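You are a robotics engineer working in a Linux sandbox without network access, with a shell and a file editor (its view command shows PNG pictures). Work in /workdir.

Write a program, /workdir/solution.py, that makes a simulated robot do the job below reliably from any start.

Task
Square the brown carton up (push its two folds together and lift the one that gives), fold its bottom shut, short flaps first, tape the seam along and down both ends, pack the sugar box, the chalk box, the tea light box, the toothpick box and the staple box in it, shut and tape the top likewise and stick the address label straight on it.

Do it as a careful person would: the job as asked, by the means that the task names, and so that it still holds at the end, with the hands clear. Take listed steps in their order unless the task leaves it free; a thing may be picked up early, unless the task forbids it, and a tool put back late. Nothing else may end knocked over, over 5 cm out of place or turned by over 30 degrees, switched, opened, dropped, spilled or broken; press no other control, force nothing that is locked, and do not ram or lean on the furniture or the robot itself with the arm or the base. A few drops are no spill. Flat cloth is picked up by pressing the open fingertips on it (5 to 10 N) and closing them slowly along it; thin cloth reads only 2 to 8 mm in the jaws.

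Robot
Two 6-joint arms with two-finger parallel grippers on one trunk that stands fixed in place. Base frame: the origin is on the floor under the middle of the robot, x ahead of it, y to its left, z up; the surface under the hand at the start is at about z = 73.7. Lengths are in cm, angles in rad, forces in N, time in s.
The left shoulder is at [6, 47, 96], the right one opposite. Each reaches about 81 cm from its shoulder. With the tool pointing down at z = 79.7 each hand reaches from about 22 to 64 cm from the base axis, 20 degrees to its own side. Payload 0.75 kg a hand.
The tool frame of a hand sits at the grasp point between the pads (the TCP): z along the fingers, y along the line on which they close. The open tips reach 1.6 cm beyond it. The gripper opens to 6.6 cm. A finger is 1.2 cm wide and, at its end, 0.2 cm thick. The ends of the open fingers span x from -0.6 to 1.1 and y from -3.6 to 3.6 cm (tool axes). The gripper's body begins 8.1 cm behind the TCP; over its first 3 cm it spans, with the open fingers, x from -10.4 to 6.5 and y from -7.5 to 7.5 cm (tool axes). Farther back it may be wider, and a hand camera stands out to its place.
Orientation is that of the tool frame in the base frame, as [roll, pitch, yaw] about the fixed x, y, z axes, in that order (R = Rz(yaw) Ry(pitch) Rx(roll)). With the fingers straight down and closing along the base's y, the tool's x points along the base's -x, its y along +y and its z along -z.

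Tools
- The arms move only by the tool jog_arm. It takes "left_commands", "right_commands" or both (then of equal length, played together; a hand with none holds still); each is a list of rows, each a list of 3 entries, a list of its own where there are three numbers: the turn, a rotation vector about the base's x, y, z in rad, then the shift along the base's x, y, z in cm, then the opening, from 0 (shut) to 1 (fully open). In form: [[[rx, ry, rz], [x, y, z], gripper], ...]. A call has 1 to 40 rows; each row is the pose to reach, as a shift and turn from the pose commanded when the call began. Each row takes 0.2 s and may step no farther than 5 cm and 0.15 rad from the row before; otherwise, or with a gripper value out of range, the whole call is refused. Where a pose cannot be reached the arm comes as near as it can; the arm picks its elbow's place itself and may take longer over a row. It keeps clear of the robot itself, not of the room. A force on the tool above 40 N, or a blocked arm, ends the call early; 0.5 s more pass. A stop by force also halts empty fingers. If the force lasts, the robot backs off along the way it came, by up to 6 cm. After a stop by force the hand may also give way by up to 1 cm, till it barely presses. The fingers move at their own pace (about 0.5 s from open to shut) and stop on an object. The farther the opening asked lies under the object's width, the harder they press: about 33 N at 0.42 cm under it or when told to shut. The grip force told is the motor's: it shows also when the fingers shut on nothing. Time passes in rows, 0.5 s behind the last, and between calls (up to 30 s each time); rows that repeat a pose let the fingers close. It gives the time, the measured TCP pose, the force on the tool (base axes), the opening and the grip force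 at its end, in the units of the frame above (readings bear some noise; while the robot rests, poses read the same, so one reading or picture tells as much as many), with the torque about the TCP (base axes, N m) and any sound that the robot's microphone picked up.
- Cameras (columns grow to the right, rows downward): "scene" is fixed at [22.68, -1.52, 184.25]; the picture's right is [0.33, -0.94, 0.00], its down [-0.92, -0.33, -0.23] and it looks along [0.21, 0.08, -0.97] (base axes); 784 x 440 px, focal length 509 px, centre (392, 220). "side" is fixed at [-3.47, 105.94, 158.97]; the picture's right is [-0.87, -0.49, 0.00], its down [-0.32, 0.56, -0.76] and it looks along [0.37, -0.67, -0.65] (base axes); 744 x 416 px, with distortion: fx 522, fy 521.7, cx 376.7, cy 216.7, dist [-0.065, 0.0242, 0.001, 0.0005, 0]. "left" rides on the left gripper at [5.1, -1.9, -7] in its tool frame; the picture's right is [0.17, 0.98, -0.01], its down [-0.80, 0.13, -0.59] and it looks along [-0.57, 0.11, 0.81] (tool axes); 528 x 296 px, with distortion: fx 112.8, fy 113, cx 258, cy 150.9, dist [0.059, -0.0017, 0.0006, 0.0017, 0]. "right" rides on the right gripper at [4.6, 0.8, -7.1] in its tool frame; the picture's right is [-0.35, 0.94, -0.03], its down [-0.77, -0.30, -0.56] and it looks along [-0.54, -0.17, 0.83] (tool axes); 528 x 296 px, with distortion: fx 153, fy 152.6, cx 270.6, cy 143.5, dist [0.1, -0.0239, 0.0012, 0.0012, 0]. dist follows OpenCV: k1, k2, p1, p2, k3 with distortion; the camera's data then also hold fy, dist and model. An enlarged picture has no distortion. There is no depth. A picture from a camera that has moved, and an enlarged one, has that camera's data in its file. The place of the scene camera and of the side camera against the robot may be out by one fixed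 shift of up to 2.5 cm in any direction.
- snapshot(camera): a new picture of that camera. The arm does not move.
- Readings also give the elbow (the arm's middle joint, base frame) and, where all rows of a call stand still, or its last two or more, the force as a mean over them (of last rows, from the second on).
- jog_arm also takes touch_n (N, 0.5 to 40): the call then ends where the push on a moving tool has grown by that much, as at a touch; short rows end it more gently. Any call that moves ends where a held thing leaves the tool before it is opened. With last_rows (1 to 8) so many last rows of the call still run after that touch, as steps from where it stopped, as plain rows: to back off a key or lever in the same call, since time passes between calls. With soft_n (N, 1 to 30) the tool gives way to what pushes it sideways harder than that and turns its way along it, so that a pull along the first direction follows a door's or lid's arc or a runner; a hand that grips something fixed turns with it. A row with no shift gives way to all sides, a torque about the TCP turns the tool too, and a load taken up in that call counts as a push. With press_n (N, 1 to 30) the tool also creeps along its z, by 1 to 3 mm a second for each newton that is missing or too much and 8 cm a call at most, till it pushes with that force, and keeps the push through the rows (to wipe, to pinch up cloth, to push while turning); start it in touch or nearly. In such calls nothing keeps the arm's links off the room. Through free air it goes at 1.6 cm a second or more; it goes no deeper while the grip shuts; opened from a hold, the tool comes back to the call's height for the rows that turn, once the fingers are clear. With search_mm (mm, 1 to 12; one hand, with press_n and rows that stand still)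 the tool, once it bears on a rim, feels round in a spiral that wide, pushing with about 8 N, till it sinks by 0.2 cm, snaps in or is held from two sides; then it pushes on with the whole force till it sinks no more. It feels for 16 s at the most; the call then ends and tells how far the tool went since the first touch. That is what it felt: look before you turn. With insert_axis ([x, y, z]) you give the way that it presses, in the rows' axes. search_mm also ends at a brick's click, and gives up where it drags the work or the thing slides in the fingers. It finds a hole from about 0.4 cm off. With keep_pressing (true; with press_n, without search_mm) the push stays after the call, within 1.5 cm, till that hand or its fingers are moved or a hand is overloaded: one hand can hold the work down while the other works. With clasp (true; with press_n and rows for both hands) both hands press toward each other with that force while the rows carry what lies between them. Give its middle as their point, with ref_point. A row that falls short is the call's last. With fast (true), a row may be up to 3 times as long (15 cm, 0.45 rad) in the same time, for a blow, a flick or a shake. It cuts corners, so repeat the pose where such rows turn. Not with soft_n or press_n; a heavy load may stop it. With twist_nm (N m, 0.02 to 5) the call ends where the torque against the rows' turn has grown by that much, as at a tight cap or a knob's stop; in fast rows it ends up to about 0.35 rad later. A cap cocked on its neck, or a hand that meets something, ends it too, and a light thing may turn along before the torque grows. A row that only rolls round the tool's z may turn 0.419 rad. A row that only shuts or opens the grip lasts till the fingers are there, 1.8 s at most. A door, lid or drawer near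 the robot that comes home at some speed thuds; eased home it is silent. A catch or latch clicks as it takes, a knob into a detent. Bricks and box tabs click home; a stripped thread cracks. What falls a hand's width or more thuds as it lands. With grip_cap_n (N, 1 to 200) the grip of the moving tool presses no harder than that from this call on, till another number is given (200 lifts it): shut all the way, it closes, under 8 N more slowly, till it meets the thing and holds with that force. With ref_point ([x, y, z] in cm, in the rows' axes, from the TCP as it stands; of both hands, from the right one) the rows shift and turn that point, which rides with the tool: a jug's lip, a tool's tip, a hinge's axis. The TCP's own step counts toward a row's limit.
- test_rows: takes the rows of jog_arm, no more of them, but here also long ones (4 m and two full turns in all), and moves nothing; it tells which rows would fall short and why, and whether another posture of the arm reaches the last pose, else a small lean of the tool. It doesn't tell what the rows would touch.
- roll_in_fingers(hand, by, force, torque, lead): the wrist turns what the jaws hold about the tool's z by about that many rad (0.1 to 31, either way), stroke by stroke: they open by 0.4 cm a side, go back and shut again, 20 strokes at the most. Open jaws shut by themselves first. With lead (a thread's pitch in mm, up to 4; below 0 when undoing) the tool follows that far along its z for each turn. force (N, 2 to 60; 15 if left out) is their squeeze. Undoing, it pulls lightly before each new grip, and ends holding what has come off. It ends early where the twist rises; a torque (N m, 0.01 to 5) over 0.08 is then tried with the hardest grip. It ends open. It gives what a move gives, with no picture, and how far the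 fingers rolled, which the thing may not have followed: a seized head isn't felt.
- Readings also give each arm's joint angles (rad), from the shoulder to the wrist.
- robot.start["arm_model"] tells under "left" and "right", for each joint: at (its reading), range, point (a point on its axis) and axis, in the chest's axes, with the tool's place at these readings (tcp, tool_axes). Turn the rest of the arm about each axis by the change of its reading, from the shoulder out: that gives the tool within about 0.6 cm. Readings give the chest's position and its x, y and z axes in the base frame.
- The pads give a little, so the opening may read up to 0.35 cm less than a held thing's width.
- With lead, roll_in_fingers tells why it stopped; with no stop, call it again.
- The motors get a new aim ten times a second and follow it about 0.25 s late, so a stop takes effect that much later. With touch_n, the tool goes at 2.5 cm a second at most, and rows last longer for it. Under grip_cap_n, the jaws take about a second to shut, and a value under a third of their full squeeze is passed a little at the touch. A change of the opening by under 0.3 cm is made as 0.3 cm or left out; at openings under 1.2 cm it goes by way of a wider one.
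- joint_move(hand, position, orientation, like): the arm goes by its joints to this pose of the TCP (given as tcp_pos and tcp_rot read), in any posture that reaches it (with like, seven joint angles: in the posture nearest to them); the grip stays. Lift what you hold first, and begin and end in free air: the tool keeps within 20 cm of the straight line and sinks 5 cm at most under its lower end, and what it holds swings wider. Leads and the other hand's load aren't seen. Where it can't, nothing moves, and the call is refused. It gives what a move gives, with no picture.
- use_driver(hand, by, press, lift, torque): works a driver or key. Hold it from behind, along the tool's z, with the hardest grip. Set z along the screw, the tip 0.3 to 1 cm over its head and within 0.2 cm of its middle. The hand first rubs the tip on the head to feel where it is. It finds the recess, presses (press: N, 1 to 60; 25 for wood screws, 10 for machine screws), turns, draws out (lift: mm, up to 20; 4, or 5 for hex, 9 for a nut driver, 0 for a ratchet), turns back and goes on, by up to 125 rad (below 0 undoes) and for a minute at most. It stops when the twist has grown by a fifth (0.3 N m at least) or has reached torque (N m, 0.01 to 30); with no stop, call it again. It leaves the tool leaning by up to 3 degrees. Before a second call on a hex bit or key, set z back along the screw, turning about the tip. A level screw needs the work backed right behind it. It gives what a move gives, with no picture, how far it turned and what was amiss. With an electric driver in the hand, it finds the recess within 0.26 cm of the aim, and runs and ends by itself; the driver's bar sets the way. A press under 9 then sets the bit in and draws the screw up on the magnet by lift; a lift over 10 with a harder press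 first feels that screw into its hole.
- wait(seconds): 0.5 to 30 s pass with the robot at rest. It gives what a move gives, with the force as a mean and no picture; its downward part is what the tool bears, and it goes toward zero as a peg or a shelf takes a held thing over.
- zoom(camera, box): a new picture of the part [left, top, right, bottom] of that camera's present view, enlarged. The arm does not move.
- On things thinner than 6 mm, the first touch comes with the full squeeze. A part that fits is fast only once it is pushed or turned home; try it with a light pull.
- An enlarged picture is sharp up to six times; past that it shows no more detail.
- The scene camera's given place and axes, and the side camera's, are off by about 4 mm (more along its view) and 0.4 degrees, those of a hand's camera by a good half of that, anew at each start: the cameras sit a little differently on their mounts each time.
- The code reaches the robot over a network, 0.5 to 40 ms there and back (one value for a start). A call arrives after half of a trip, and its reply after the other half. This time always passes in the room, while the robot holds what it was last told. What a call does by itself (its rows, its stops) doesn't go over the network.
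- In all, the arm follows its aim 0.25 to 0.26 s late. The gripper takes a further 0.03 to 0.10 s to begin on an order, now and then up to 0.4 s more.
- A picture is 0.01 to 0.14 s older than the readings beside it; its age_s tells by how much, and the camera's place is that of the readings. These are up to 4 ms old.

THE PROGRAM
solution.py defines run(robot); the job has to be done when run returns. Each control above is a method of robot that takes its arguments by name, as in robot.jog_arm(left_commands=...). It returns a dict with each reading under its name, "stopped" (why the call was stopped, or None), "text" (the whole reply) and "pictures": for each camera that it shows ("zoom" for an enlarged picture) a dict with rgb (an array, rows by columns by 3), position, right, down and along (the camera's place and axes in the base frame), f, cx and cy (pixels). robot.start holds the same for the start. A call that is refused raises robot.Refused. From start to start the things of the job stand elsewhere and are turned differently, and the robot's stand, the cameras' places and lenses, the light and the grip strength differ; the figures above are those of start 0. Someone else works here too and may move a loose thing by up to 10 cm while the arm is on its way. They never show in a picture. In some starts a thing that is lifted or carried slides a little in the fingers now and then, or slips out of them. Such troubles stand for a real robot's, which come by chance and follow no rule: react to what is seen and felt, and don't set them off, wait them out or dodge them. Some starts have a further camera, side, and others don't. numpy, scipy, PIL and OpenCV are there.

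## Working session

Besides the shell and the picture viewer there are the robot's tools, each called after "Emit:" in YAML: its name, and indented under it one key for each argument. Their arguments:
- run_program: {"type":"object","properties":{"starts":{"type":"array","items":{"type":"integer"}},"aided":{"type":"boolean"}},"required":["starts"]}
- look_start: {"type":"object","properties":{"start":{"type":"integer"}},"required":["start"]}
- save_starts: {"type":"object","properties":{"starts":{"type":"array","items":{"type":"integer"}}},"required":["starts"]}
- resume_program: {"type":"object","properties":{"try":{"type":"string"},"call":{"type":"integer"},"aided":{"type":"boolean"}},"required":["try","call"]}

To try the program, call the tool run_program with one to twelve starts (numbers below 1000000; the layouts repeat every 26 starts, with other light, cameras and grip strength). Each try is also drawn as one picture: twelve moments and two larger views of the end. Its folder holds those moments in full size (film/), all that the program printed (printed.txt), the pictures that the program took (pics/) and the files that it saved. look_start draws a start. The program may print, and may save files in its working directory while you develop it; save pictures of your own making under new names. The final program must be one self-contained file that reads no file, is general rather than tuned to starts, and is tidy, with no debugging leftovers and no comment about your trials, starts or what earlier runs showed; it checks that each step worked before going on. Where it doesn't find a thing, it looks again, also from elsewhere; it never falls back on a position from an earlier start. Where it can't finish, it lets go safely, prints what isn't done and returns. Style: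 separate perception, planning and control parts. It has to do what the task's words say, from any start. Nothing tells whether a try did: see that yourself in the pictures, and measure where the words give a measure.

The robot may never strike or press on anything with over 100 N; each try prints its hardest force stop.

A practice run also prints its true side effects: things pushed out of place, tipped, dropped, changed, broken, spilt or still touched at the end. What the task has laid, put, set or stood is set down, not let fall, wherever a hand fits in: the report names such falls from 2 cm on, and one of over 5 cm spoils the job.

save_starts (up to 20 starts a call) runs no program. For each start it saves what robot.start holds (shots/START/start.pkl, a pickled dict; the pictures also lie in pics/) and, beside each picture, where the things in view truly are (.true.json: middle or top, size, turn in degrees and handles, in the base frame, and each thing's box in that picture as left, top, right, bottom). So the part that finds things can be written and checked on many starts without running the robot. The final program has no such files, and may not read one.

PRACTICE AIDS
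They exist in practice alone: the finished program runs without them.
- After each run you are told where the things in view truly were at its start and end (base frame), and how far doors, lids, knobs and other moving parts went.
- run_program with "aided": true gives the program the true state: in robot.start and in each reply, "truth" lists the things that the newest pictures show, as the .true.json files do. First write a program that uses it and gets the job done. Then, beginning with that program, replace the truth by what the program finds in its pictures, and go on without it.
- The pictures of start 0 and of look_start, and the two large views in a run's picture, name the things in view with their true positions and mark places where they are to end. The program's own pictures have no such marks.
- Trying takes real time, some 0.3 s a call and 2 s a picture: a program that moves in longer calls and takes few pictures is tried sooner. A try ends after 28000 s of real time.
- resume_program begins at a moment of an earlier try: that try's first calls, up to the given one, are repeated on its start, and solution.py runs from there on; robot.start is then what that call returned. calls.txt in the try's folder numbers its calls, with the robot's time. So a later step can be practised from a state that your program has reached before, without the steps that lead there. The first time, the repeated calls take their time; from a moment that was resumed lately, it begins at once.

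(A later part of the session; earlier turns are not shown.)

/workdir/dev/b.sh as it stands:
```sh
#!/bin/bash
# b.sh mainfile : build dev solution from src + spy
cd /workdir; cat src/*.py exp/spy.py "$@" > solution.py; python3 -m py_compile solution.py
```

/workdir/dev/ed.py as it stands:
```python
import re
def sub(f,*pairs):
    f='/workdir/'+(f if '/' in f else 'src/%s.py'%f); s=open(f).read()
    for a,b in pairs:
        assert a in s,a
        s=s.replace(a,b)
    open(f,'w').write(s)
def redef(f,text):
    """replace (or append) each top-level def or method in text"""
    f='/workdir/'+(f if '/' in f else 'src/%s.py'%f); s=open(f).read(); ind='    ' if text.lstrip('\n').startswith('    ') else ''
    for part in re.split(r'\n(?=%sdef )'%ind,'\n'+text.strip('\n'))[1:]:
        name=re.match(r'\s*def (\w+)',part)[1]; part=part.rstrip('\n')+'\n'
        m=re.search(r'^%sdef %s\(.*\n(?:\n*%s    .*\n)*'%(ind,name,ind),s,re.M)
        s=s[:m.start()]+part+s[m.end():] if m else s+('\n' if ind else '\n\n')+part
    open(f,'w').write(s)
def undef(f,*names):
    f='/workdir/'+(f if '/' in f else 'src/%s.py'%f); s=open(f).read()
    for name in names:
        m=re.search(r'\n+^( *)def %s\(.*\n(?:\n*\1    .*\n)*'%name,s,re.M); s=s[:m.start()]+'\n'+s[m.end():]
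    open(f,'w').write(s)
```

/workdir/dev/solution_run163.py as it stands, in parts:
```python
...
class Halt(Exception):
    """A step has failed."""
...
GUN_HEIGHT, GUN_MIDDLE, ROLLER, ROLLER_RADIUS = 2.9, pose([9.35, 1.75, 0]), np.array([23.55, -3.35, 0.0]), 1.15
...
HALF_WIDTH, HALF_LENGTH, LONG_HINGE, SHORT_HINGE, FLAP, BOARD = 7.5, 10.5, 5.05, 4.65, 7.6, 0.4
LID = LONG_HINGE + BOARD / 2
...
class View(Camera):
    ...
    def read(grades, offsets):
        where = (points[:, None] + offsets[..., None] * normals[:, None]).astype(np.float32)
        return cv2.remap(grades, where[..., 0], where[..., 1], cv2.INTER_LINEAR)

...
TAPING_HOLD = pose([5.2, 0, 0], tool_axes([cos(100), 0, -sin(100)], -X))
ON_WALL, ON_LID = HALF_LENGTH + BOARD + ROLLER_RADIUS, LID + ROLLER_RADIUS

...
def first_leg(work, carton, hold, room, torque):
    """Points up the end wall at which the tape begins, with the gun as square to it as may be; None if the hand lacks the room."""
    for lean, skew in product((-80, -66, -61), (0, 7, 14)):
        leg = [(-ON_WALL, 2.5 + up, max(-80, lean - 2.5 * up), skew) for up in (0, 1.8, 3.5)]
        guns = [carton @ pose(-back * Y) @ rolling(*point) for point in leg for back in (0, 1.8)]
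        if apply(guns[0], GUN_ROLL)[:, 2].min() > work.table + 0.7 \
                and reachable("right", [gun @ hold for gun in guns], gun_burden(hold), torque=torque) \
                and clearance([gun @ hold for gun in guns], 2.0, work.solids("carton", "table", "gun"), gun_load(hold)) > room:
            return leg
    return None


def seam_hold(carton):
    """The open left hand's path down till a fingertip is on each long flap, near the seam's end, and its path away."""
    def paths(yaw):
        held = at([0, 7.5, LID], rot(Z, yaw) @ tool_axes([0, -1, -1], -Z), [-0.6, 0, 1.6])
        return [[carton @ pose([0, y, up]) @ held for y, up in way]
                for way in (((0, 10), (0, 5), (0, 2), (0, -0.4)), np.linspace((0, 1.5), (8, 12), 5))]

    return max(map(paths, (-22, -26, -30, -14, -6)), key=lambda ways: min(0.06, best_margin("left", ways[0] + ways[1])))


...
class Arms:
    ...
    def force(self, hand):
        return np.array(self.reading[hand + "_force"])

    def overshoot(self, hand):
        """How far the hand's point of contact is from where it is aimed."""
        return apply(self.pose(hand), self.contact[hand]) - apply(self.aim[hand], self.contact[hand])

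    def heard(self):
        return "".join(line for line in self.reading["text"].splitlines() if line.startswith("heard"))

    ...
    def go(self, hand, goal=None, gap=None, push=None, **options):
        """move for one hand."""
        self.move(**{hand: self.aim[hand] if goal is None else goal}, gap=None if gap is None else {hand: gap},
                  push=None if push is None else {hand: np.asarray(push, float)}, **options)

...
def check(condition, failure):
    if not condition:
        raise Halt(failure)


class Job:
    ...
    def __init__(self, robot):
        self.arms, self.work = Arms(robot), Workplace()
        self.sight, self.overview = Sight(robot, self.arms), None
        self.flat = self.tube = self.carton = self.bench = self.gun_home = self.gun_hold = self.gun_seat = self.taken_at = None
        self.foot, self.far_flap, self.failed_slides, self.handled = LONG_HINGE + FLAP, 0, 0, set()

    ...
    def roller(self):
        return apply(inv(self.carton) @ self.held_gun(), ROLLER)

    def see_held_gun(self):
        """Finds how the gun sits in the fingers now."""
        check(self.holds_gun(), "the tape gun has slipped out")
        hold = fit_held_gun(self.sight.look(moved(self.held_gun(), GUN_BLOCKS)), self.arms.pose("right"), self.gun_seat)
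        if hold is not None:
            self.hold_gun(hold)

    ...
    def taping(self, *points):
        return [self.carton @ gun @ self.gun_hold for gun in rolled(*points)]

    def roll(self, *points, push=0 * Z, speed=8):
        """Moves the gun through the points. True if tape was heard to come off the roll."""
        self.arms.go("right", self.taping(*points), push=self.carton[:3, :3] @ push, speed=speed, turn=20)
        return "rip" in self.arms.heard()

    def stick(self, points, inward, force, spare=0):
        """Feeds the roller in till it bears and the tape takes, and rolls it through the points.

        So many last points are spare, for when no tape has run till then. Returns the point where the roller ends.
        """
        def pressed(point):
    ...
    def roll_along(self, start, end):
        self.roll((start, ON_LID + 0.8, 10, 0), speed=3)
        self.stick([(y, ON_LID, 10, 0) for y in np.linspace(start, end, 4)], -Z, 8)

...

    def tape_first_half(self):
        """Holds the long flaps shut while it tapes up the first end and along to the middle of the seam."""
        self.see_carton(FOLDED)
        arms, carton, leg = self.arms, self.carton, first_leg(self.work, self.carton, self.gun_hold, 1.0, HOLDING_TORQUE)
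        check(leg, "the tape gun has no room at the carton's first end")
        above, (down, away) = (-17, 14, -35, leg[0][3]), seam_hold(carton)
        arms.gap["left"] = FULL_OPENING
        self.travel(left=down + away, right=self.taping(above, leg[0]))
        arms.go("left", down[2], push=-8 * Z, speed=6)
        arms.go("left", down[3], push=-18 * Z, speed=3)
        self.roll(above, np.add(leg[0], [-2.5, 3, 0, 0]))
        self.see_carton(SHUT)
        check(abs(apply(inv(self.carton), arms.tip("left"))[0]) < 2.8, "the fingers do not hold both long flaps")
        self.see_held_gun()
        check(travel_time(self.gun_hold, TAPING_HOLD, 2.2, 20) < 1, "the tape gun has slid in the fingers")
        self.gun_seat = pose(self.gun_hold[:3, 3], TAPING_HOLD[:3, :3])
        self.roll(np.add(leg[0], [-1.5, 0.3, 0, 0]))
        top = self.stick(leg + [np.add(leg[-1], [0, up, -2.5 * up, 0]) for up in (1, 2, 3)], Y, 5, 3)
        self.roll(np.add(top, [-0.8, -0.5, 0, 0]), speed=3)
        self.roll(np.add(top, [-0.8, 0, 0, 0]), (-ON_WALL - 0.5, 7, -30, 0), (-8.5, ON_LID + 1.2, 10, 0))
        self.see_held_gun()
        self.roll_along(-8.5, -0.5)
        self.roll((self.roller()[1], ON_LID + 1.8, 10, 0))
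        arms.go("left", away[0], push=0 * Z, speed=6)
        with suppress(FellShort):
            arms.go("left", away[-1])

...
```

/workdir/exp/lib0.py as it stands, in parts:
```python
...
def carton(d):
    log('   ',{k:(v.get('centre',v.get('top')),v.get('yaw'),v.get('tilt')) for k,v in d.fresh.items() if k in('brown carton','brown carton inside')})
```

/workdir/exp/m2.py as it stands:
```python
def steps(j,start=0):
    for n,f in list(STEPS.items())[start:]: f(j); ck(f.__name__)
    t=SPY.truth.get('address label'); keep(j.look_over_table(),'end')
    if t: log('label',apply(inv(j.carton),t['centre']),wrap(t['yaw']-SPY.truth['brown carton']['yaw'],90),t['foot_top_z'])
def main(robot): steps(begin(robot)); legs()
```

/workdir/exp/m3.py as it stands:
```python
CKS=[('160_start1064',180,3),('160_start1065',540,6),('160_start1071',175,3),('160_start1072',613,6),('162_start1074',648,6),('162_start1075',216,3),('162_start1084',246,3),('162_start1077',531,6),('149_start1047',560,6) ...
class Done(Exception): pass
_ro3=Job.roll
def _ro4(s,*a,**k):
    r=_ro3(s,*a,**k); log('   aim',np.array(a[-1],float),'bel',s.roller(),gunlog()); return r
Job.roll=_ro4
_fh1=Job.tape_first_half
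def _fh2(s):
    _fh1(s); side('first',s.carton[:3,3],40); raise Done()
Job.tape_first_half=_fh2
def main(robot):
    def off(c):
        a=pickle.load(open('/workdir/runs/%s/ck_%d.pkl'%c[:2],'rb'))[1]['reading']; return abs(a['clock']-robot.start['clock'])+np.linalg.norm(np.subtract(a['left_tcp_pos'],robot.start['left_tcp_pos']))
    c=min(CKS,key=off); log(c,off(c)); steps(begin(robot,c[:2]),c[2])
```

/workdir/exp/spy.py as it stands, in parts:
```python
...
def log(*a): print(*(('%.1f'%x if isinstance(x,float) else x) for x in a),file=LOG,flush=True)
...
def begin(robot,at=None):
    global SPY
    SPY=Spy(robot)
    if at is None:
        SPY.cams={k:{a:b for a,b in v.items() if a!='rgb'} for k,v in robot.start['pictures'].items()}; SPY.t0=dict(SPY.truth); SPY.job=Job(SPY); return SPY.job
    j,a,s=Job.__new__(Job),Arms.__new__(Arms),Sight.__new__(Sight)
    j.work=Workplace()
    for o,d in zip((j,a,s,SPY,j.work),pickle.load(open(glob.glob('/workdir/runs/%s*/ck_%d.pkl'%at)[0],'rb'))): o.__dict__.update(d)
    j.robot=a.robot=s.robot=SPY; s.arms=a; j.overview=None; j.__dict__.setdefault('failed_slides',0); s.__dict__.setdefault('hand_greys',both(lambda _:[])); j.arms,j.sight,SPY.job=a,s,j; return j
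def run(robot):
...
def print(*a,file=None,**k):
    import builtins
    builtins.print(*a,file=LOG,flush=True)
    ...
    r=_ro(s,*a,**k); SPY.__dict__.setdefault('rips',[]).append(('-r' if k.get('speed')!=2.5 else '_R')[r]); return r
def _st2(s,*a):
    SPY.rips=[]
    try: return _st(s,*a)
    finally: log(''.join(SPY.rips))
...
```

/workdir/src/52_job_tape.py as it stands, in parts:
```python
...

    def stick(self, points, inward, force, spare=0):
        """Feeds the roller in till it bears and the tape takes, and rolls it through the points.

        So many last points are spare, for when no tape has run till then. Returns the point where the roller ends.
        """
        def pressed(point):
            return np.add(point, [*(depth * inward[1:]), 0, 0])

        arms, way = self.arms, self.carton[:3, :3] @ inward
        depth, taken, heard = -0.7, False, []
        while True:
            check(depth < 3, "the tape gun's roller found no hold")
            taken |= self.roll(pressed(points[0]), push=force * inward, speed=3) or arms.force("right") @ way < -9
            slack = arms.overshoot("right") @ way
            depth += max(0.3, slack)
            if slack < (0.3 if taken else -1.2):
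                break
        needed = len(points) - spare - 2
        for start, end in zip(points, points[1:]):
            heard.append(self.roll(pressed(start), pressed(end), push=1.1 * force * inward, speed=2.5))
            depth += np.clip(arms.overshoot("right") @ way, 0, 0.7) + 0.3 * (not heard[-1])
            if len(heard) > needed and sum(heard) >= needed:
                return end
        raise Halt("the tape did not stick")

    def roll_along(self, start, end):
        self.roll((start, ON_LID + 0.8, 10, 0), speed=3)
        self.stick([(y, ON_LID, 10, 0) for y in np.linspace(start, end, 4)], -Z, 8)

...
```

```bash
cd /workdir && cat > /tmp/e.py <<'E'
exec(open('/workdir/dev/ed.py').read())
sub('52_job_tape',
('''        self.arms.go("right", self.taping(*points), push=self.carton[:3, :3] @ push, speed=speed, turn=20)
        return "rip" in self.arms.heard()
''','''        self.arms.go("right", self.taping(*points), push=self.carton[:3, :3] @ push, speed=speed, turn=20)
        self.tape_sounds += self.arms.heard()
        return "rip" in self.arms.heard()

    def tape_torn(self):
        """Whether the tape was heard to snap since it first took hold."""
        return "snap" in self.tape_sounds.partition("rip")[2]
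'''),
('''    def tape_first_half(self):
''','''    def tape_first_end(self, leg):
        """Begins a new strip, rolls it up the end wall and brings the roller over the lid."""
        self.roll(np.add(leg[0], [-1.5, 0.3, 0, 0]))
        self.tape_sounds = ""
        top = self.stick([*leg, *(np.add(leg[-1], [0, up, -2.5 * up, 0]) for up in (1, 2, 3))], Y, 5, 3)
        self.roll(np.add(top, [-0.8, -0.5, 0, 0]), speed=3)
        self.roll(np.add(top, [-0.8, 0, 0, 0]), (-ON_WALL - 0.5, 7, -30, 0), (-8.5, ON_LID + 1.2, 10, 0))
        self.see_held_gun()

    def tape_to_middle(self, leg):
        """Lays one unbroken strip from the first end to the middle of the seam.

        The tape snaps where the roller runs over the edge, and where the last point that it pressed lies too far under it.
        """
        for _ in range(3):
            self.tape_first_end(leg)
            too_high = self.tape_torn()
            if not too_high:
                self.roll_along(LID_START, -0.5)
                self.roll((self.roller()[1], ON_LID + 1.8, 10, 0))
                if not self.tape_torn():
                    return
            print("Beginning a new strip: the tape has snapped.")
            leg = np.add(leg, [0, -0.6 if too_high else 1, 0, 0])
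            self.roll((-8.5, ON_LID + 3, 10, 0), *leg_approach(leg))
            self.see_held_gun()
        raise Halt("the tape keeps snapping at the carton's edge")

    def tape_first_half(self):
'''),
('''        above, (down, away) = (-17, 14, -35, leg[0][3]), seam_hold(carton)
''','''        approach, (down, away) = leg_approach(leg), seam_hold(carton)
'''),
('right=self.taping(above, leg[0]))','right=self.taping(approach[0], leg[0]))'),
('self.roll(above, np.add(leg[0], [-2.5, 3, 0, 0]))','self.roll(*approach)'),
('''        self.roll(np.add(leg[0], [-1.5, 0.3, 0, 0]))
        top = self.stick(leg + [np.add(leg[-1], [0, up, -2.5 * up, 0]) for up in (1, 2, 3)], Y, 5, 3)
        self.roll(np.add(top, [-0.8, -0.5, 0, 0]), speed=3)
        self.roll(np.add(top, [-0.8, 0, 0, 0]), (-ON_WALL - 0.5, 7, -30, 0), (-8.5, ON_LID + 1.2, 10, 0))
        self.see_held_gun()
        self.roll_along(-8.5, -0.5)
        self.roll((self.roller()[1], ON_LID + 1.8, 10, 0))
''','''        self.tape_to_middle(leg)
'''))
sub('32_plan_tape',
('''def seam_hold(carton):''','''def leg_approach(leg):
    """Points by which the gun comes down from above to the first end."""
    return [(-17, 14, -35, leg[0][3]), np.add(leg[0], [-2.5, 3, 0, 0])]


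def seam_hold(carton):'''),
('ON_WALL, ON_LID = HALF_LENGTH + BOARD + ROLLER_RADIUS, LID + ROLLER_RADIUS','ON_WALL, ON_LID, LID_START = HALF_LENGTH + BOARD + ROLLER_RADIUS, LID + ROLLER_RADIUS, -8.5'))
sub('50_job',('self.foot, self.far_flap, self.failed_slides, self.handled = LONG_HINGE + FLAP, 0, 0, set()','self.foot, self.far_flap, self.failed_slides, self.handled, self.tape_sounds = LONG_HINGE + FLAP, 0, 0, set(), ""'))
E
python3 /tmp/e.py && sed -i "s/j.__dict__.setdefault('failed_slides',0);/j.__dict__.setdefault('failed_slides',0); j.__dict__.setdefault('tape_sounds','');/" exp/spy.py && dev/b.sh exp/m2.py exp/m3.py && echo ok
cat > dev/g.sh <<'E'
#!/bin/bash
# compact gun log of the newest run
cd /workdir; d=$(ls -d runs/* | sort -V | tail -1); echo $d
grep -v '^#' $d/log.txt | sed -E 's/G\[ *([-0-9.]+) [^]]*\] rel[0-9]+ /G\1 /; s/ ca-?[0-9]+//; s/ +/ /g; s/bel \[[^]]*\]//' | awk '/^ aim/{print $0 h; h=""; next} /heard/{h=h $0; next} {print}' | cut -c1-150
E
chmod +x dev/g.sh
```

```text
ok
```

Emit:
resume_program:
  try: "160_start1065"
  call: 540
  aided: true

```text
start 1065: the program ran to its end; ended at 2076 s after 417 calls; force stops 0; side effects: branch carton back top is still touched; branch carton front top is still touched; tape gun is still touched; picture: runs/165_start1065/film.png
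truly, at the start (base frame, cm): brown carton middle [38.2, 11.3, 73.9], turned -86.0 degrees; sugar box middle [29.0, 32.9, 75.6], turned 89.0 degrees; brown carton inside top [33.7, 11.0, 81.6], turned -86.0 degrees; chalk box middle [41.4, 45.3, 74.9], turned -132.0 degrees; tea light box middle [42.6, 28.1, 75.5], turned -57.0 degrees; toothpick box middle [51.9, 40.7, 75.5], turned 73.0 degrees; staple box middle [55.2, 30.1, 75.1], turned -160.0 degrees; address label middle [55.3, -39.1, 81.3], turned -81.0 degrees; brown carton back bottom flap middle [30.2, -4.2, 74.9], turned to 0.0 degrees (shut 90.0, open 0.0); brown carton front bottom flap middle [29.3, 10.8, 73.9], turned to 0.0 degrees (shut 90.0, open 0.0); brown carton back wall middle [39.1, -3.7, 74.9], turned to 178.0 degrees (shut 90.0, open 0.0); brown carton left bottom flap middle [29.5, 13.8, 74.6], turned to 0.0 degrees (shut 90.0, open 0.0); brown carton left wall middle [38.0, 14.3, 74.6], turned to 2.0 degrees (shut 90.0, open 0.0); brown carton back top flap middle [48.0, -3.1, 74.9], turned to 0.0 degrees (shut 90.0, open 0.0); brown carton front top flap middle [47.0, 11.9, 73.9], turned to 0.0 degrees (shut 90.0, open 0.0); brown carton left top flap middle [46.5, 14.8, 74.6], turned to 0.0 degrees (shut 90.0, open 0.0)
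truly, at the end (base frame, cm): brown carton middle [42.4, 4.5, 79.0], turned -49.0 degrees; address label middle [55.3, -39.1, 81.3], turned -81.0 degrees; brown carton left top flap middle [32.0, 4.7, 83.7], turned to 90.0 degrees (shut 90.0, open 0.0); brown carton left wall middle [29.6, 7.6, 79.0], turned to 90.8 degrees (shut 90.0, open 0.0); red tape gun middle [53.8, -21.1, 85.0], turned 129.0 degrees; brown carton front top flap middle [39.6, 2.0, 84.1], turned to 90.3 degrees (shut 90.0, open 0.0); brown carton back top flap middle [33.6, -2.9, 84.1], turned to 90.3 degrees (shut 90.0, open 0.0); brown carton back wall middle [30.7, -5.4, 79.0], turned to 89.2 degrees (shut 90.0, open 0.0); brown carton right top flap middle [41.1, -5.6, 83.7], turned to 90.0 degrees (shut 90.0, open 0.0); label feeder middle [57.9, -38.7, 77.5], turned -81.0 degrees; brown carton right wall middle [43.6, -8.5, 79.0], turned to 90.8 degrees (shut 90.0, open 0.0); leaflet middle [81.3, 6.7, 87.0], turned -93.0 degrees
truly, parts that move: brown carton back bottom flap turns from 90 (shut) to 0 (open) degrees: 0 at the start, 0 to 0 on the way, 0 at the end; brown carton front bottom flap turns from 90 (shut) to 0 (open) degrees: 0 at the start, 0 to 0 on the way, 0 at the end; brown carton back wall turns from 90 (shut) to 0 (open) degrees: 178 at the start, 89.2 to 178 on the way, 89.2 at the end; brown carton left bottom flap turns from 90 (shut) to 0 (open) degrees: 0 at the start, 0 to 0 on the way, 0 at the end; brown carton left wall turns from 90 (shut) to 0 (open) degrees: 2 at the start, 2 to 90.8 on the way, 90.8 at the end; brown carton back top flap turns from 90 (shut) to 0 (open) degrees: 0 at the start, 0 to 90.3 on the way, 90.3 at the end; brown carton front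 top flap turns from 90 (shut) to 0 (open) degrees: 0 at the start, 0 to 90.3 on the way, 90.3 at the end; brown carton left top flap turns from 90 (shut) to 0 (open) degrees: 0 at the start, 0 to 90 on the way, 90 at the end
```

```bash
cd /workdir; dev/g.sh | head -90; dev/g.sh | grep -v aim | tail -n +10 | tr '\n' ' ' | cut -c1-2500
```

```text
runs/165_start1065
('160_start1065', 540, 6) 0.3
 aim [-14.6 5.5 -61. 7. ]  G5.2 tw-0 R[ -2.7 -14.8 5. ] ln-61
 aim [-13.6 2.8 -61. 7. ]  G5.3 tw-0 R[ 0.1 -13.9 1.8] ln-60
 aim [-12.8 2.5 -61. 7. ]  G5.3 tw-1 R[ 0.5 -12.6 1.2] ln-58 !565 heard: rip
 aim [-11.9 2.5 -61. 7. ]  G5.3 tw-1 R[ 0.1 -12.6 0.7] ln-58
 aim [-11.6 4.3 -65.5 7. ]  G5.1 tw-4 R[ 0.5 -12.6 1.2] ln-57 !567 heard: rip
 aim [-11.6 6. -69.8 7. ]  G5.1 tw-7 R[ 0.8 -12.6 1.5] ln-58
r-R_
 aim [-12.9 5.5 -69.8 7. ]  G5. tw-8 R[ 1. -14.1 1.8] ln-60
 aim [-8.5 7.6 10. 0. ]  G4.3 tw-0 R[ 2. -9.1 6.8] ln10
 aim [-8.5 7.2 10. 0. ]  G4.4 tw-0 R[ 0.2 -8.9 6.4] ln10
 aim [-8.5 7.1 10. 0. ]  G4.4 tw-1 R[ 0.2 -9. 6.3] ln10
 aim [-8.5 6.5 10. 0. ]  G4.3 tw-0 R[ 0.1 -8.8 6. ] ln10 !574 heard: snap, rip
 aim [-5.8 6.2 10. 0. ]  G4.4 tw-0 R[ 0.3 -7.4 6.1] ln11 !575 heard: rip
 aim [-3.2 6.2 10. 0. ]  G4.3 tw-0 R[ 0.3 -4.4 6.1] ln11 !576 heard: rip
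 aim [-0.5 6.2 10. 0. ]  G4.4 tw-0 R[ 0.2 -1.8 6.1] ln11 !577 heard: rip
-rRRR
 aim [-1.3 8.2 10. 0. ]  G4.3 tw-0 R[ 0.4 -1.7 7.6] ln10
Beginning a new strip: the tape has snapped.
 aim [-14.6 6.5 -61. 7. ]  G4.9 tw-0 R[ 0.2 -15. 5.6] ln-59 !579 heard: snap
 aim [-13.6 3.8 -61. 7. ]  G4.9 tw-0 R[ 0. -14. 3.] ln-60
 aim [-12.8 3.5 -61. 7. ]  G5. tw-1 R[ 0.2 -12.5 2.4] ln-59 !582 heard: rip
 aim [-12. 3.5 -61. 7. ]  G4.9 tw-1 R[ 0.2 -12.6 1.9] ln-58
 aim [-11.7 5.3 -65.5 7. ]  G4.8 tw-5 R[ 0.2 -12.5 1.9] ln-57
 aim [-11.2 7. -69.8 7. ]  G4.7 tw-10 R[ 0.2 -12.5 1.9] ln-56
 aim [-10.9 8. -72.2 7. ]  G4.7 tw-13 R[ 0.3 -12.6 1.9] ln-55
 aim [-10.6 9. -74.8 7. ]  G4.6 tw-15 R[ 0. -12.6 2. ] ln-55
 aim [-10.3 10. -77.2 7. ]  G4.5 tw-17 R[ 0.1 -12.6 1.9] ln-54
r-_____
Trying again: the tape did not stick.
 aim [-14.6 5.5 -61. 7. ]  G5.2 tw-0 R[ -3.1 -14.7 5.1] ln-61 !594 heard: snap
 aim [-13.6 2.8 -61. 7. ]  G5.1 tw-0 R[ -0. -13.9 1.9] ln-60
 aim [-12.8 2.5 -61. 7. ]  G5.1 tw-1 R[ 0.2 -12.6 1.4] ln-59 !627 heard: rip
 aim [-12. 2.5 -61. 7. ]  G5.1 tw-1 R[ 0.2 -12.5 0.8] ln-58 !628 heard: rip
 aim [-11.7 4.3 -65.5 7. ]  G5.1 tw-4 R[ 0.5 -12.5 1.2] ln-58
 aim [-11.3 6. -69.8 7. ]  G4.9 tw-8 R[ 0.9 -12.6 1.5] ln-57
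 aim [-11. 7. -72.2 7. ]  G4.9 tw-9 R[ 1.1 -12.6 1.6] ln-58
 aim [-10.7 8. -74.8 7. ]  G4.8 tw-11 R[ 1.2 -12.7 1.8] ln-58
 aim [-10.4 9. -77.2 7. ]  G4.8 tw-14 R[ 1.3 -12.7 1.9] ln-58
rr_____
Trying again: the tape did not stick.
 aim [-14.6 5.5 -61. 7. ]  G5. tw-1 R[ -3. -14.6 4.8] ln-61 !639 heard: snap
 aim [-13.6 2.8 -61. 7. ]  G5. tw-1 R[ 0.1 -14. 1.7] ln-59
 aim [-12.8 2.5 -61. 7. ]  G5.1 tw-1 R[ 0.6 -12.5 1.3] ln-58
 aim [-11.9 2.5 -61. 7. ]  G5.2 tw-1 R[ 0.1 -12.6 0.7] ln-57 !674 heard: rip
 aim [-11.6 4.3 -65.5 7. ]  G4.9 tw-5 R[ 0.2 -12.5 0.7] ln-56
 aim [-11. 6. -69.8 7. ]  G4.8 tw-8 R[ 0.4 -12.6 1. ] ln-56 !676 heard: rip
-r_R
 aim [-12.9 5.5 -69.8 7. ]  G4.8 tw-9 R[ 1. -14.3 1.5] ln-59
 aim [-8.5 7.6 10. 0. ]  G4.1 tw-1 R[ 2.2 -9.3 6.5] ln11
 aim [-8.5 7.2 10. 0. ]  G4.1 tw-1 R[ 0.2 -9. 6.2] ln10
 aim [-8.5 7.1 10. 0. ]  G4.1 tw-1 R[ 0.2 -9. 6.1] ln10
 aim [-8.5 6.5 10. 0. ]  G4.2 tw-0 R[ 0.1 -8.9 6. ] ln10 !682 heard: snap, rip
 aim [-5.8 6.2 10. 0. ]  G4.1 tw-0 R[ 0.2 -7.3 6.1] ln11 !683 heard: rip
 aim [-3.2 6.2 10. 0. ]  G4.2 tw-0 R[ 0.3 -4.6 6.1] ln11 !684 heard: rip
 aim [-0.5 6.2 10. 0. ]  G4.2 tw-0 R[ 0.3 -2.1 6.1] ln12 !685 heard: rip
-rRRR
 aim [-1.4 8.2 10. 0. ]  G4.2 tw-0 R[ 0.3 -1.8 7.4] ln10
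Beginning a new strip: the tape has snapped.
 aim [-14.6 6.5 -61. 7. ]  G4.6 tw-0 R[ 0.1 -14.9 5.3] ln-60 !687 heard: snap
 aim [-13.6 3.8 -61. 7. ]  G4.7 tw-0 R[ 0.1 -14. 2.9] ln-60
 aim [-12.8 3.5 -61. 7. ]  G4.7 tw-1 R[ 0.3 -12.5 2.4] ln-59 !690 heard: rip
 aim [-11.9 3.5 -61. 7. ]  G4.7 tw-1 R[ 0.2 -12.5 1.9] ln-59
 aim [-11.6 5.3 -65.5 7. ]  G4.5 tw-6 R[ 0.4 -12.5 1.8] ln-56
 aim [-11.1 7. -69.8 7. ]  G4.5 tw-10 R[ 0.1 -12.6 1.8] ln-56
 aim [-10.8 8. -72.2 7. ]  G4.5 tw-12 R[ 0.1 -12.5 1.9] ln-55
 aim [-10.5 9. -74.8 7. ]  G4.4 tw-15 R[ 0.3 -12.5 1.9] ln-55
 aim [-10.2 10. -77.2 7. ]  G4.3 tw-17 R[ 0.2 -12.6 1.8] ln-54
r-_____
Trying again: the tape did not stick.
 aim [-14.6 5.5 -61. 7. ]  G4.3 tw-0 R[ -3.9 -14.2 4.7] ln-61 !702 heard: snap
 held#734 [ 3.8 0. -0.6] rel110 G4.2 tw-0
 aim [-13.6 2.8 -61. 7. ]  G4.2 tw-0 R[ 0.1 -13.9 2. ] ln-60
 aim [-12.8 2.5 -61. 7. ]  G4.2 tw-1 R[ 0.1 -12.5 1.5] ln-59
 aim [-11.9 2.5 -61. 7. ]  G4.3 tw-1 R[ -0.1 -12.5 1.2] ln-59 !737 heard: rip
 aim [-11.6 4.3 -65.5 7. ]  G4.1 tw-5 R[ 0. -12.5 0.9] ln-57
 aim [-11.2 6. -69.8 7. ]  G4. tw-9 R[ 0.1 -12.4 1.1] ln-57 !739 heard: rip
-r_R
 aim [-12.9 5.5 -69.8 7. ]  G4. tw-9 R[ 1.7 -14.2 1.4] ln-59
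 aim [-8.5 7.6 10. 0. ]  G2.8 tw-0 R[ 2.2 -8.7 6.2] ln9
 held#742 [ 3.6 0. -0.6] rel104 G2.8 tw-0
 aim [-8.5 7.2 10. 0. ]  G2.7 tw-0 R[ 0.5 -9. 6. ] ln10
 aim [-8.5 7.1 10. 0. ]  G2.7 tw-0 R[ 0.4 -9. 6. ] ln10 !744 heard: snap, rip
 aim [-5.8 6.8 10. 0. ]  G2.9 tw-0 R[ 0.5 -7.3 6.1] ln12 !745 heard: rip
 aim [-3.2 6.7 10. 0. ]  G2.9 tw-0 R[ 0.5 -4.8 6.1] ln12 !746 heard: rip
 aim [-0.5 6.7 10. 0. ]  G2.8 tw-0 R[ 0.5 -2.1 6.1] ln12 !747 heard: rip
rRRR
 aim [-1.2 8.2 10. 0. ]  G2.7 tw-0 R[ 0.3 -2. 7. ] ln11
Beginning a new strip: the tape has snapped.
-r_R -rRRR Beginning a new strip: the tape has snapped. r-_____ Trying again: the tape did not stick.  held#734 [ 3.8 0. -0.6] rel110 G4.2 tw-0 -r_R  held#742 [ 3.6 0. -0.6] rel104 G2.8 tw-0 rRRR Beginning a new strip: the tape has snapped.  held#750 [ 3.1 0. -0.7] rel104 G3.4 tw-1 r-R_  held#758 [ 3.6 0. -0.6] rel99 G2.3 tw-0 rRRR Beginning a new strip: the tape has snapped.  held#766 [ 2.6 0. -0.6] rel99 G2.9 tw-1 r--R_  held#775 [ 3.5 0. -0.5] rel95 G1.7 tw-0 --R_R Beginning a new strip: the tape has snapped.  held#784 [ 2. 0. -0.6] rel93 G2.2 tw-1 Trying again: the tape keeps snapping at the carton's edge. -rR_  held#830 [ 4.6 0. -0.5] rel104 G4. tw-1 -rRRR Beginning a new strip: the tape has snapped. -r_____ Trying again: the tape did not stick. -rR_  held#892 [ 4.7 0. -0.5] rel105 G4.1 tw-0 -rRRR Beginning a new strip: the tape has snapped. -r_____ Trying again: the tape did not stick. r-_____ FAIL [('steps', 2957), ('tape_top', 2727), ('tape', 2568), ('persist', 1779), ('tape_seam', 2556), ('_fh2', 2969), ('tape_first_half', 2514)] <run_pat 
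```

```bash
cd /workdir; cat > /tmp/e.py <<'E'
exec(open('/workdir/dev/ed.py').read())
import re
p='/workdir/src/52_job_tape.py'; s=open(p).read()
a,b=s.index('    def stick(self'),s.index('    def roll_along')
s=s[:a]+'''    def stick(self, points, inward, force, spare=0, hopping=False):
        """Feeds the roller in till it bears and the tape takes, and rolls it through the points, or hops from one to the next.

        So many last points are spare, for when no tape has run till then. Returns the point where the roller ends.
        """
        def pressed(point, off=0.0):
            return np.add(point, [*((depth - off) * inward[1:]), 0, 0])

        arms, way = self.arms, self.carton[:3, :3] @ inward
        depth, taken, heard = -0.7, False, []
        while True:
            check(depth < 3, "the tape gun's roller found no hold")
            taken |= self.roll(pressed(points[0]), push=force * inward, speed=3) or arms.force("right") @ way < -9
            slack = arms.overshoot("right") @ way
            depth += max(0.3, slack)
            if slack < (0.3 if taken else -1.2):
                break
        needed = len(points) - spare - 2
        for start, end in zip(points, points[1:]):
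            if hopping:
                self.roll(pressed(start, 0.9), pressed(end, 0.9), speed=4)
            heard.append(self.roll(pressed(end, 0.5) if hopping else pressed(start), pressed(end), push=1.1 * force * inward, speed=2.5))
            depth += np.clip(arms.overshoot("right") @ way, 0, 0.7) + 0.3 * (not heard[-1])
            if len(heard) > needed and sum(heard) >= needed:
                return end
        raise Halt("the tape did not stick")

'''+s[b:]
a,b=s.index('    def tape_first_end(self'),s.index('    def tape_first_half')
s=s[:a]+'''    def begin_strip(self, leg):
        """Lays the tape up the first end, round the edge and along to the middle of the seam, in one piece.

        On the wall the roller hops: rolled upward under pressure, the gun turns in the fingers. The tape snaps where the roller
        runs over the edge, and where it leaves the wall too far under it.
        """
        leg = np.add(leg + [np.add(leg[-1], [0, up, -2.5 * up, 0]) for up in (1, 2, 3)], [0, self.leg_rise, 0, 0])
        self.roll(leg[0] + [-1.5, 0.3, 0, 0])
        self.tape_sounds = ""
        top = self.stick(leg, Y, 5, 3, hopping=True)
        self.roll(top + [-0.8, 0, 0, 0], speed=3)
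        self.roll(top + [-0.8, 0, 0, 0], (-ON_WALL - 0.5, 7, -30, 0), (-9.4, ON_LID + 1.2, 10, 0))
        too_high = self.tape_torn()
        self.see_held_gun()
        self.roll_along(-9.4, -0.5)
        self.roll((self.roller()[1], ON_LID + 1.8, 10, 0))
        if self.tape_torn():
            self.leg_rise += -0.6 if too_high else 0.6
            raise Halt("the tape has snapped at the carton's edge")

'''+s[b:]
open(p,'w').write(s)
sub('52_job_tape',
('''        approach, (down, away) = leg_approach(leg), seam_hold(carton)
''','''        above, (down, away) = (-17, 14, -35, leg[0][3]), seam_hold(carton)
'''),
('right=self.taping(approach[0], leg[0]))','right=self.taping(above, leg[0]))'),
('self.roll(*approach)','self.roll(above, np.add(leg[0], [-2.5, 3, 0, 0]))'),
('self.tape_to_middle(leg)','self.begin_strip(leg)'))
sub('32_plan_tape',
('''def leg_approach(leg):
    """Points by which the gun comes down from above to the first end."""
    return [(-17, 14, -35, leg[0][3]), np.add(leg[0], [-2.5, 3, 0, 0])]


''',''),
('ON_WALL, ON_LID, LID_START = HALF_LENGTH + BOARD + ROLLER_RADIUS, LID + ROLLER_RADIUS, -8.5','ON_WALL, ON_LID = HALF_LENGTH + BOARD + ROLLER_RADIUS, LID + ROLLER_RADIUS'),
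('for up in (0, 1.8, 3.5)]','for up in (0, 1.5, 2.9)]'))
sub('50_job',('''self.foot, self.far_flap, self.failed_slides, self.handled, self.tape_sounds = LONG_HINGE + FLAP, 0, 0, set(), ""
''','''self.foot, self.far_flap, self.failed_slides, self.handled = LONG_HINGE + FLAP, 0, 0, set()
        self.tape_sounds, self.leg_rise = "", 0.0
'''))
E
python3 /tmp/e.py && sed -i "s/j.__dict__.setdefault('tape_sounds','');/j.__dict__.setdefault('tape_sounds',''); j.__dict__.setdefault('leg_rise',0.);/" exp/spy.py && sed -i 's/^class Done(Exception): pass/class Done(Exception): pass\nCARRYING_TRIES=2/' exp/m3.py && dev/b.sh exp/m2.py exp/m3.py && echo ok
```

```text
ok
```

```bash
cd /workdir && sed -i 's/^def _st2(s,\*a):/def _st2(s,*a,**k):/; s/    try: return _st(s,\*a)$/    try: return _st(s,*a,**k)/' exp/spy.py && grep -n "_st2\|_st(s" exp/spy.py && dev/b.sh exp/m2.py exp/m3.py && echo ok
```

```text
123:def _st2(s,*a,**k):
125:    try: return _st(s,*a,**k)
127:Job.stick,Job.roll=_st2,_ro2
ok
```

Emit:
resume_program:
  try: "160_start1065"
  call: 540
  aided: true

```text
start 1065: the program ran to its end; ended at 1270 s after 43 calls; force stops 0; side effects: tape gun is still touched; picture: runs/166_start1065/film.png
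truly, at the start (base frame, cm): brown carton middle [38.2, 11.3, 73.9], turned -86.0 degrees; sugar box middle [29.0, 32.9, 75.6], turned 89.0 degrees; brown carton inside top [33.7, 11.0, 81.6], turned -86.0 degrees; chalk box middle [41.4, 45.3, 74.9], turned -132.0 degrees; tea light box middle [42.6, 28.1, 75.5], turned -57.0 degrees; toothpick box middle [51.9, 40.7, 75.5], turned 73.0 degrees; staple box middle [55.2, 30.1, 75.1], turned -160.0 degrees; address label middle [55.3, -39.1, 81.3], turned -81.0 degrees; brown carton back bottom flap middle [30.2, -4.2, 74.9], turned to 0.0 degrees (shut 90.0, open 0.0); brown carton front bottom flap middle [29.3, 10.8, 73.9], turned to 0.0 degrees (shut 90.0, open 0.0); brown carton back wall middle [39.1, -3.7, 74.9], turned to 178.0 degrees (shut 90.0, open 0.0); brown carton left bottom flap middle [29.5, 13.8, 74.6], turned to 0.0 degrees (shut 90.0, open 0.0); brown carton left wall middle [38.0, 14.3, 74.6], turned to 2.0 degrees (shut 90.0, open 0.0); brown carton back top flap middle [48.0, -3.1, 74.9], turned to 0.0 degrees (shut 90.0, open 0.0); brown carton front top flap middle [47.0, 11.9, 73.9], turned to 0.0 degrees (shut 90.0, open 0.0); brown carton left top flap middle [46.5, 14.8, 74.6], turned to 0.0 degrees (shut 90.0, open 0.0)
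truly, at the end (base frame, cm): brown carton middle [43.9, 4.5, 79.0], turned -40.0 degrees; address label middle [55.3, -39.1, 81.3], turned -81.0 degrees; red tape gun middle [41.5, -3.7, 101.7], turned -51.0 degrees; brown carton left top flap middle [33.6, 3.1, 83.7], turned to 90.0 degrees (shut 90.0, open 0.0); brown carton left wall middle [30.7, 5.6, 79.0], turned to 90.8 degrees (shut 90.0, open 0.0); brown carton back top flap middle [36.3, -4.1, 84.1], turned to 90.3 degrees (shut 90.0, open 0.0); brown carton front top flap middle [41.4, 1.6, 84.1], turned to 90.3 degrees (shut 90.0, open 0.0); brown carton right top flap middle [44.1, -5.7, 83.7], turned to 90.0 degrees (shut 90.0, open 0.0); brown carton back wall middle [33.8, -7.1, 79.0], turned to 89.2 degrees (shut 90.0, open 0.0); brown carton front bottom flap middle [41.4, 1.6, 73.9], turned to 90.0 degrees (shut 90.0, open 0.0); brown carton right wall middle [47.0, -8.2, 79.0], turned to 90.8 degrees (shut 90.0, open 0.0)
truly, parts that move: brown carton back bottom flap turns from 90 (shut) to 0 (open) degrees: 0 at the start, 0 to 0 on the way, 0 at the end; brown carton front bottom flap turns from 90 (shut) to 0 (open) degrees: 0 at the start, 0 to 90 on the way, 90 at the end; brown carton back wall turns from 90 (shut) to 0 (open) degrees: 178 at the start, 89.2 to 178 on the way, 89.2 at the end; brown carton left bottom flap turns from 90 (shut) to 0 (open) degrees: 0 at the start, 0 to 0 on the way, 0 at the end; brown carton left wall turns from 90 (shut) to 0 (open) degrees: 2 at the start, 2 to 90.8 on the way, 90.8 at the end; brown carton back top flap turns from 90 (shut) to 0 (open) degrees: 0 at the start, 0 to 90.3 on the way, 90.3 at the end; brown carton front top flap turns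 from 90 (shut) to 0 (open) degrees: 0 at the start, 0 to 90.3 on the way, 90.3 at the end; brown carton left top flap turns from 90 (shut) to 0 (open) degrees: 0 at the start, 0 to 90 on the way, 90 at the end
```

```bash
cd /workdir; dev/g.sh | head -60
```

```text
runs/166_start1065
('160_start1065', 540, 6) 0.3
 aim [-14.6 5.5 -61. 7. ]  G4.9 tw-0 R[ -1.2 -14.4 4.3] ln-60
 aim [-13.6 2.8 -61. 7. ]  G4.9 tw-1 R[ 0.2 -14. 1.8] ln-59
 aim [-12.8 2.5 -61. 7. ]  G4.9 tw-1 R[ 0.2 -12.6 1.1] ln-58 !565 heard: rip
 aim [-11.9 2.5 -61. 7. ]  G4.9 tw-1 R[ -0. -12.5 0.4] ln-58
 aim [-12.5 4. -64.8 7. ]  G4.9 tw-1 R[ -0.2 -13. 2.3] ln-62
 aim [-11.6 4. -64.8 7. ]  G4.9 tw-1 R[ -0.1 -12.5 2.5] ln-61 !568 heard: rip
 aim [-12.5 5.4 -68.2 7. ]  G4.9 tw-1 R[ 0.2 -13.1 4. ] ln-65
 aim [-11.6 5.4 -68.2 7. ]  G4.9 tw-2 R[ 0.2 -12.5 3.8] ln-64 !570 heard: rip
r--R-R
 aim [-12.9 5.4 -68.2 7. ]  G4.9 tw-2 R[ 0.4 -13.7 4.4] ln-64
 aim [-9.4 7.6 10. 0. ]  G4. tw-1 R[ 1.4 -10. 6.5] ln11
 aim [-9.4 7.2 10. 0. ]  G4. tw-1 R[ 0.1 -9.8 6.1] ln10
 aim [-9.4 7.1 10. 0. ]  G4. tw-0 R[-0.1 -9.6 6.1] ln9
 aim [-9.4 6.5 10. 0. ]  G4.1 tw0 R[-0. -9.5 6.1] ln9 !576 heard: rip
 aim [-6.4 6.2 10. 0. ]  G4.1 tw-0 R[ 0.2 -7.8 6.1] ln11 !577 heard: rip
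 aim [-3.5 6.2 10. 0. ]  G4.1 tw-0 R[ 0.2 -4.5 6.1] ln10 !578 heard: rip
 aim [-0.5 6.2 10. 0. ]  G4.1 tw-0 R[ 0.1 -1.7 6.1] ln11 !579 heard: rip
-rRRR
 aim [-1. 8.2 10. 0. ]  G4.1 tw0 R[-0.2 -1.3 7.5] ln9
FAIL [('steps', 2947), ('tape_top', 2717), ('tape', 2558), ('persist', 1769), ('tape_seam', 2546), ('_fh2', 2960)] <run_path>.Done
```

```bash
cd /workdir && sed -n 1,92p src/40_arms.py; grep -n "heard()" src/*.py
```

```text
# ====================================================================================================
# Control
# ====================================================================================================


class FellShort(Halt):
    """An arm could not take a commanded pose."""


class Arms:
    """Moves the hands to absolute poses, allowing for the errors, sag, friction and softness of the joints."""

    def __init__(self, robot):
        self.robot, self.reading = robot, robot.start
        self.aim, self.sent, self.drag, self.push, self.adrift = {}, {}, {}, {}, both(lambda _: 0.0)
        self.base, self.zero, self.mount = both(lambda _: pose()), both(lambda _: np.zeros(6)), both(lambda _: pose())
        self.trim, self.gap = both(lambda _: np.zeros(6)), both(lambda _: FULL_OPENING)
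        self.burden, self.contact = both(lambda _: (0.0, TIP)), both(lambda _: TIP)
        for hand in HANDS:
            self.restart(hand)

    def restart(self, hand):
        """Commands the pose that the hand has, so that rows count from a known pose again."""
        self.sent[hand] = T = raised(self.as_read(hand), 0.5)
        try:
            self.call("joint_move", hand=hand, position=T[:3, 3].tolist(), like=list(self.reading[hand + "_joint angles"]),
                      orientation=Rotation.from_matrix(T[:3, :3]).as_euler("xyz").tolist())
        except Halt:
            self.sent[hand] = self.as_read(hand)
        self.aim[hand], self.adrift[hand] = self.pose(hand), 0.0
        self.drag[hand], self.trim[hand], self.push[hand] = np.zeros(6), np.zeros(6), np.zeros(3)

    def call(self, control, **arguments):
        try:
            self.reading = getattr(self.robot, control)(**arguments)
        except self.robot.Refused as refusal:
            raise Halt(f"the robot refused a move ({refusal})") from refusal
        if self.reading["stopped"]:
            raise Halt(self.reading["stopped"].split(";")[0])

    def rows_played(self, rows):
        """How many rows of the last call were played: one that falls short is the last. A hand may stray a little by that."""
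        short = re.search(r"(left|right) hand out of reach.*?row (\d+).*?short by ([\d.]+) cm and ([\d.]+) rad",
                          self.reading["text"])
        if short:
            self.adrift[short[1]] += 0.1 + float(short[3]) + 8 * float(short[4])
            if self.adrift[short[1]] < 1.2:
                return int(short[2])
        if "out of reach" in self.reading["text"]:
            raise FellShort("an arm fell short of its pose")
        return rows

    def as_read(self, hand):
        return pose(self.reading[hand + "_tcp_pos"], Rotation.from_euler("xyz", self.reading[hand + "_tcp_rot"]).as_matrix())

    def joints(self, hand):
        return np.delete(self.reading[hand + "_joint angles"], 2) * MIRROR[hand] + self.zero[hand]

    def pose(self, hand):
        return self.base[hand] @ forward(hand, self.joints(hand))[0]

    def own_pose(self, hand, T):
        """A pose as the arm itself reckons it, or the nearest one if it is a little too far."""
        own = inv(self.base[hand]) @ T
        span = apply(own, -HAND_LENGTH * Z) - SHOULDER[hand]
        return pose(-np.clip(np.linalg.norm(span) - 60.2, 0, 2) * unit(span)) @ own

    def solve(self, hand, T, near):
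        q = inverse(hand, self.own_pose(hand, T), near)
        if q is None:
            raise Halt(f"the {hand} hand cannot reach {T[:3, 3].round()}")
        return q

    def tip(self, hand):
        return apply(self.pose(hand), TIP)

    def opening(self, hand):
        return self.reading[hand + "_opening"]

    def force(self, hand):
        return np.array(self.reading[hand + "_force"])

    def overshoot(self, hand):
        """How far the hand's point of contact is from where it is aimed."""
        return apply(self.pose(hand), self.contact[hand]) - apply(self.aim[hand], self.contact[hand])

    def heard(self):
        return "".join(line for line in self.reading["text"].splitlines() if line.startswith("heard"))

    def camera_correction(self, hand):
src/52_job_tape.py:128:        self.tape_sounds += self.arms.heard()
src/52_job_tape.py:129:        return "rip" in self.arms.heard()
```

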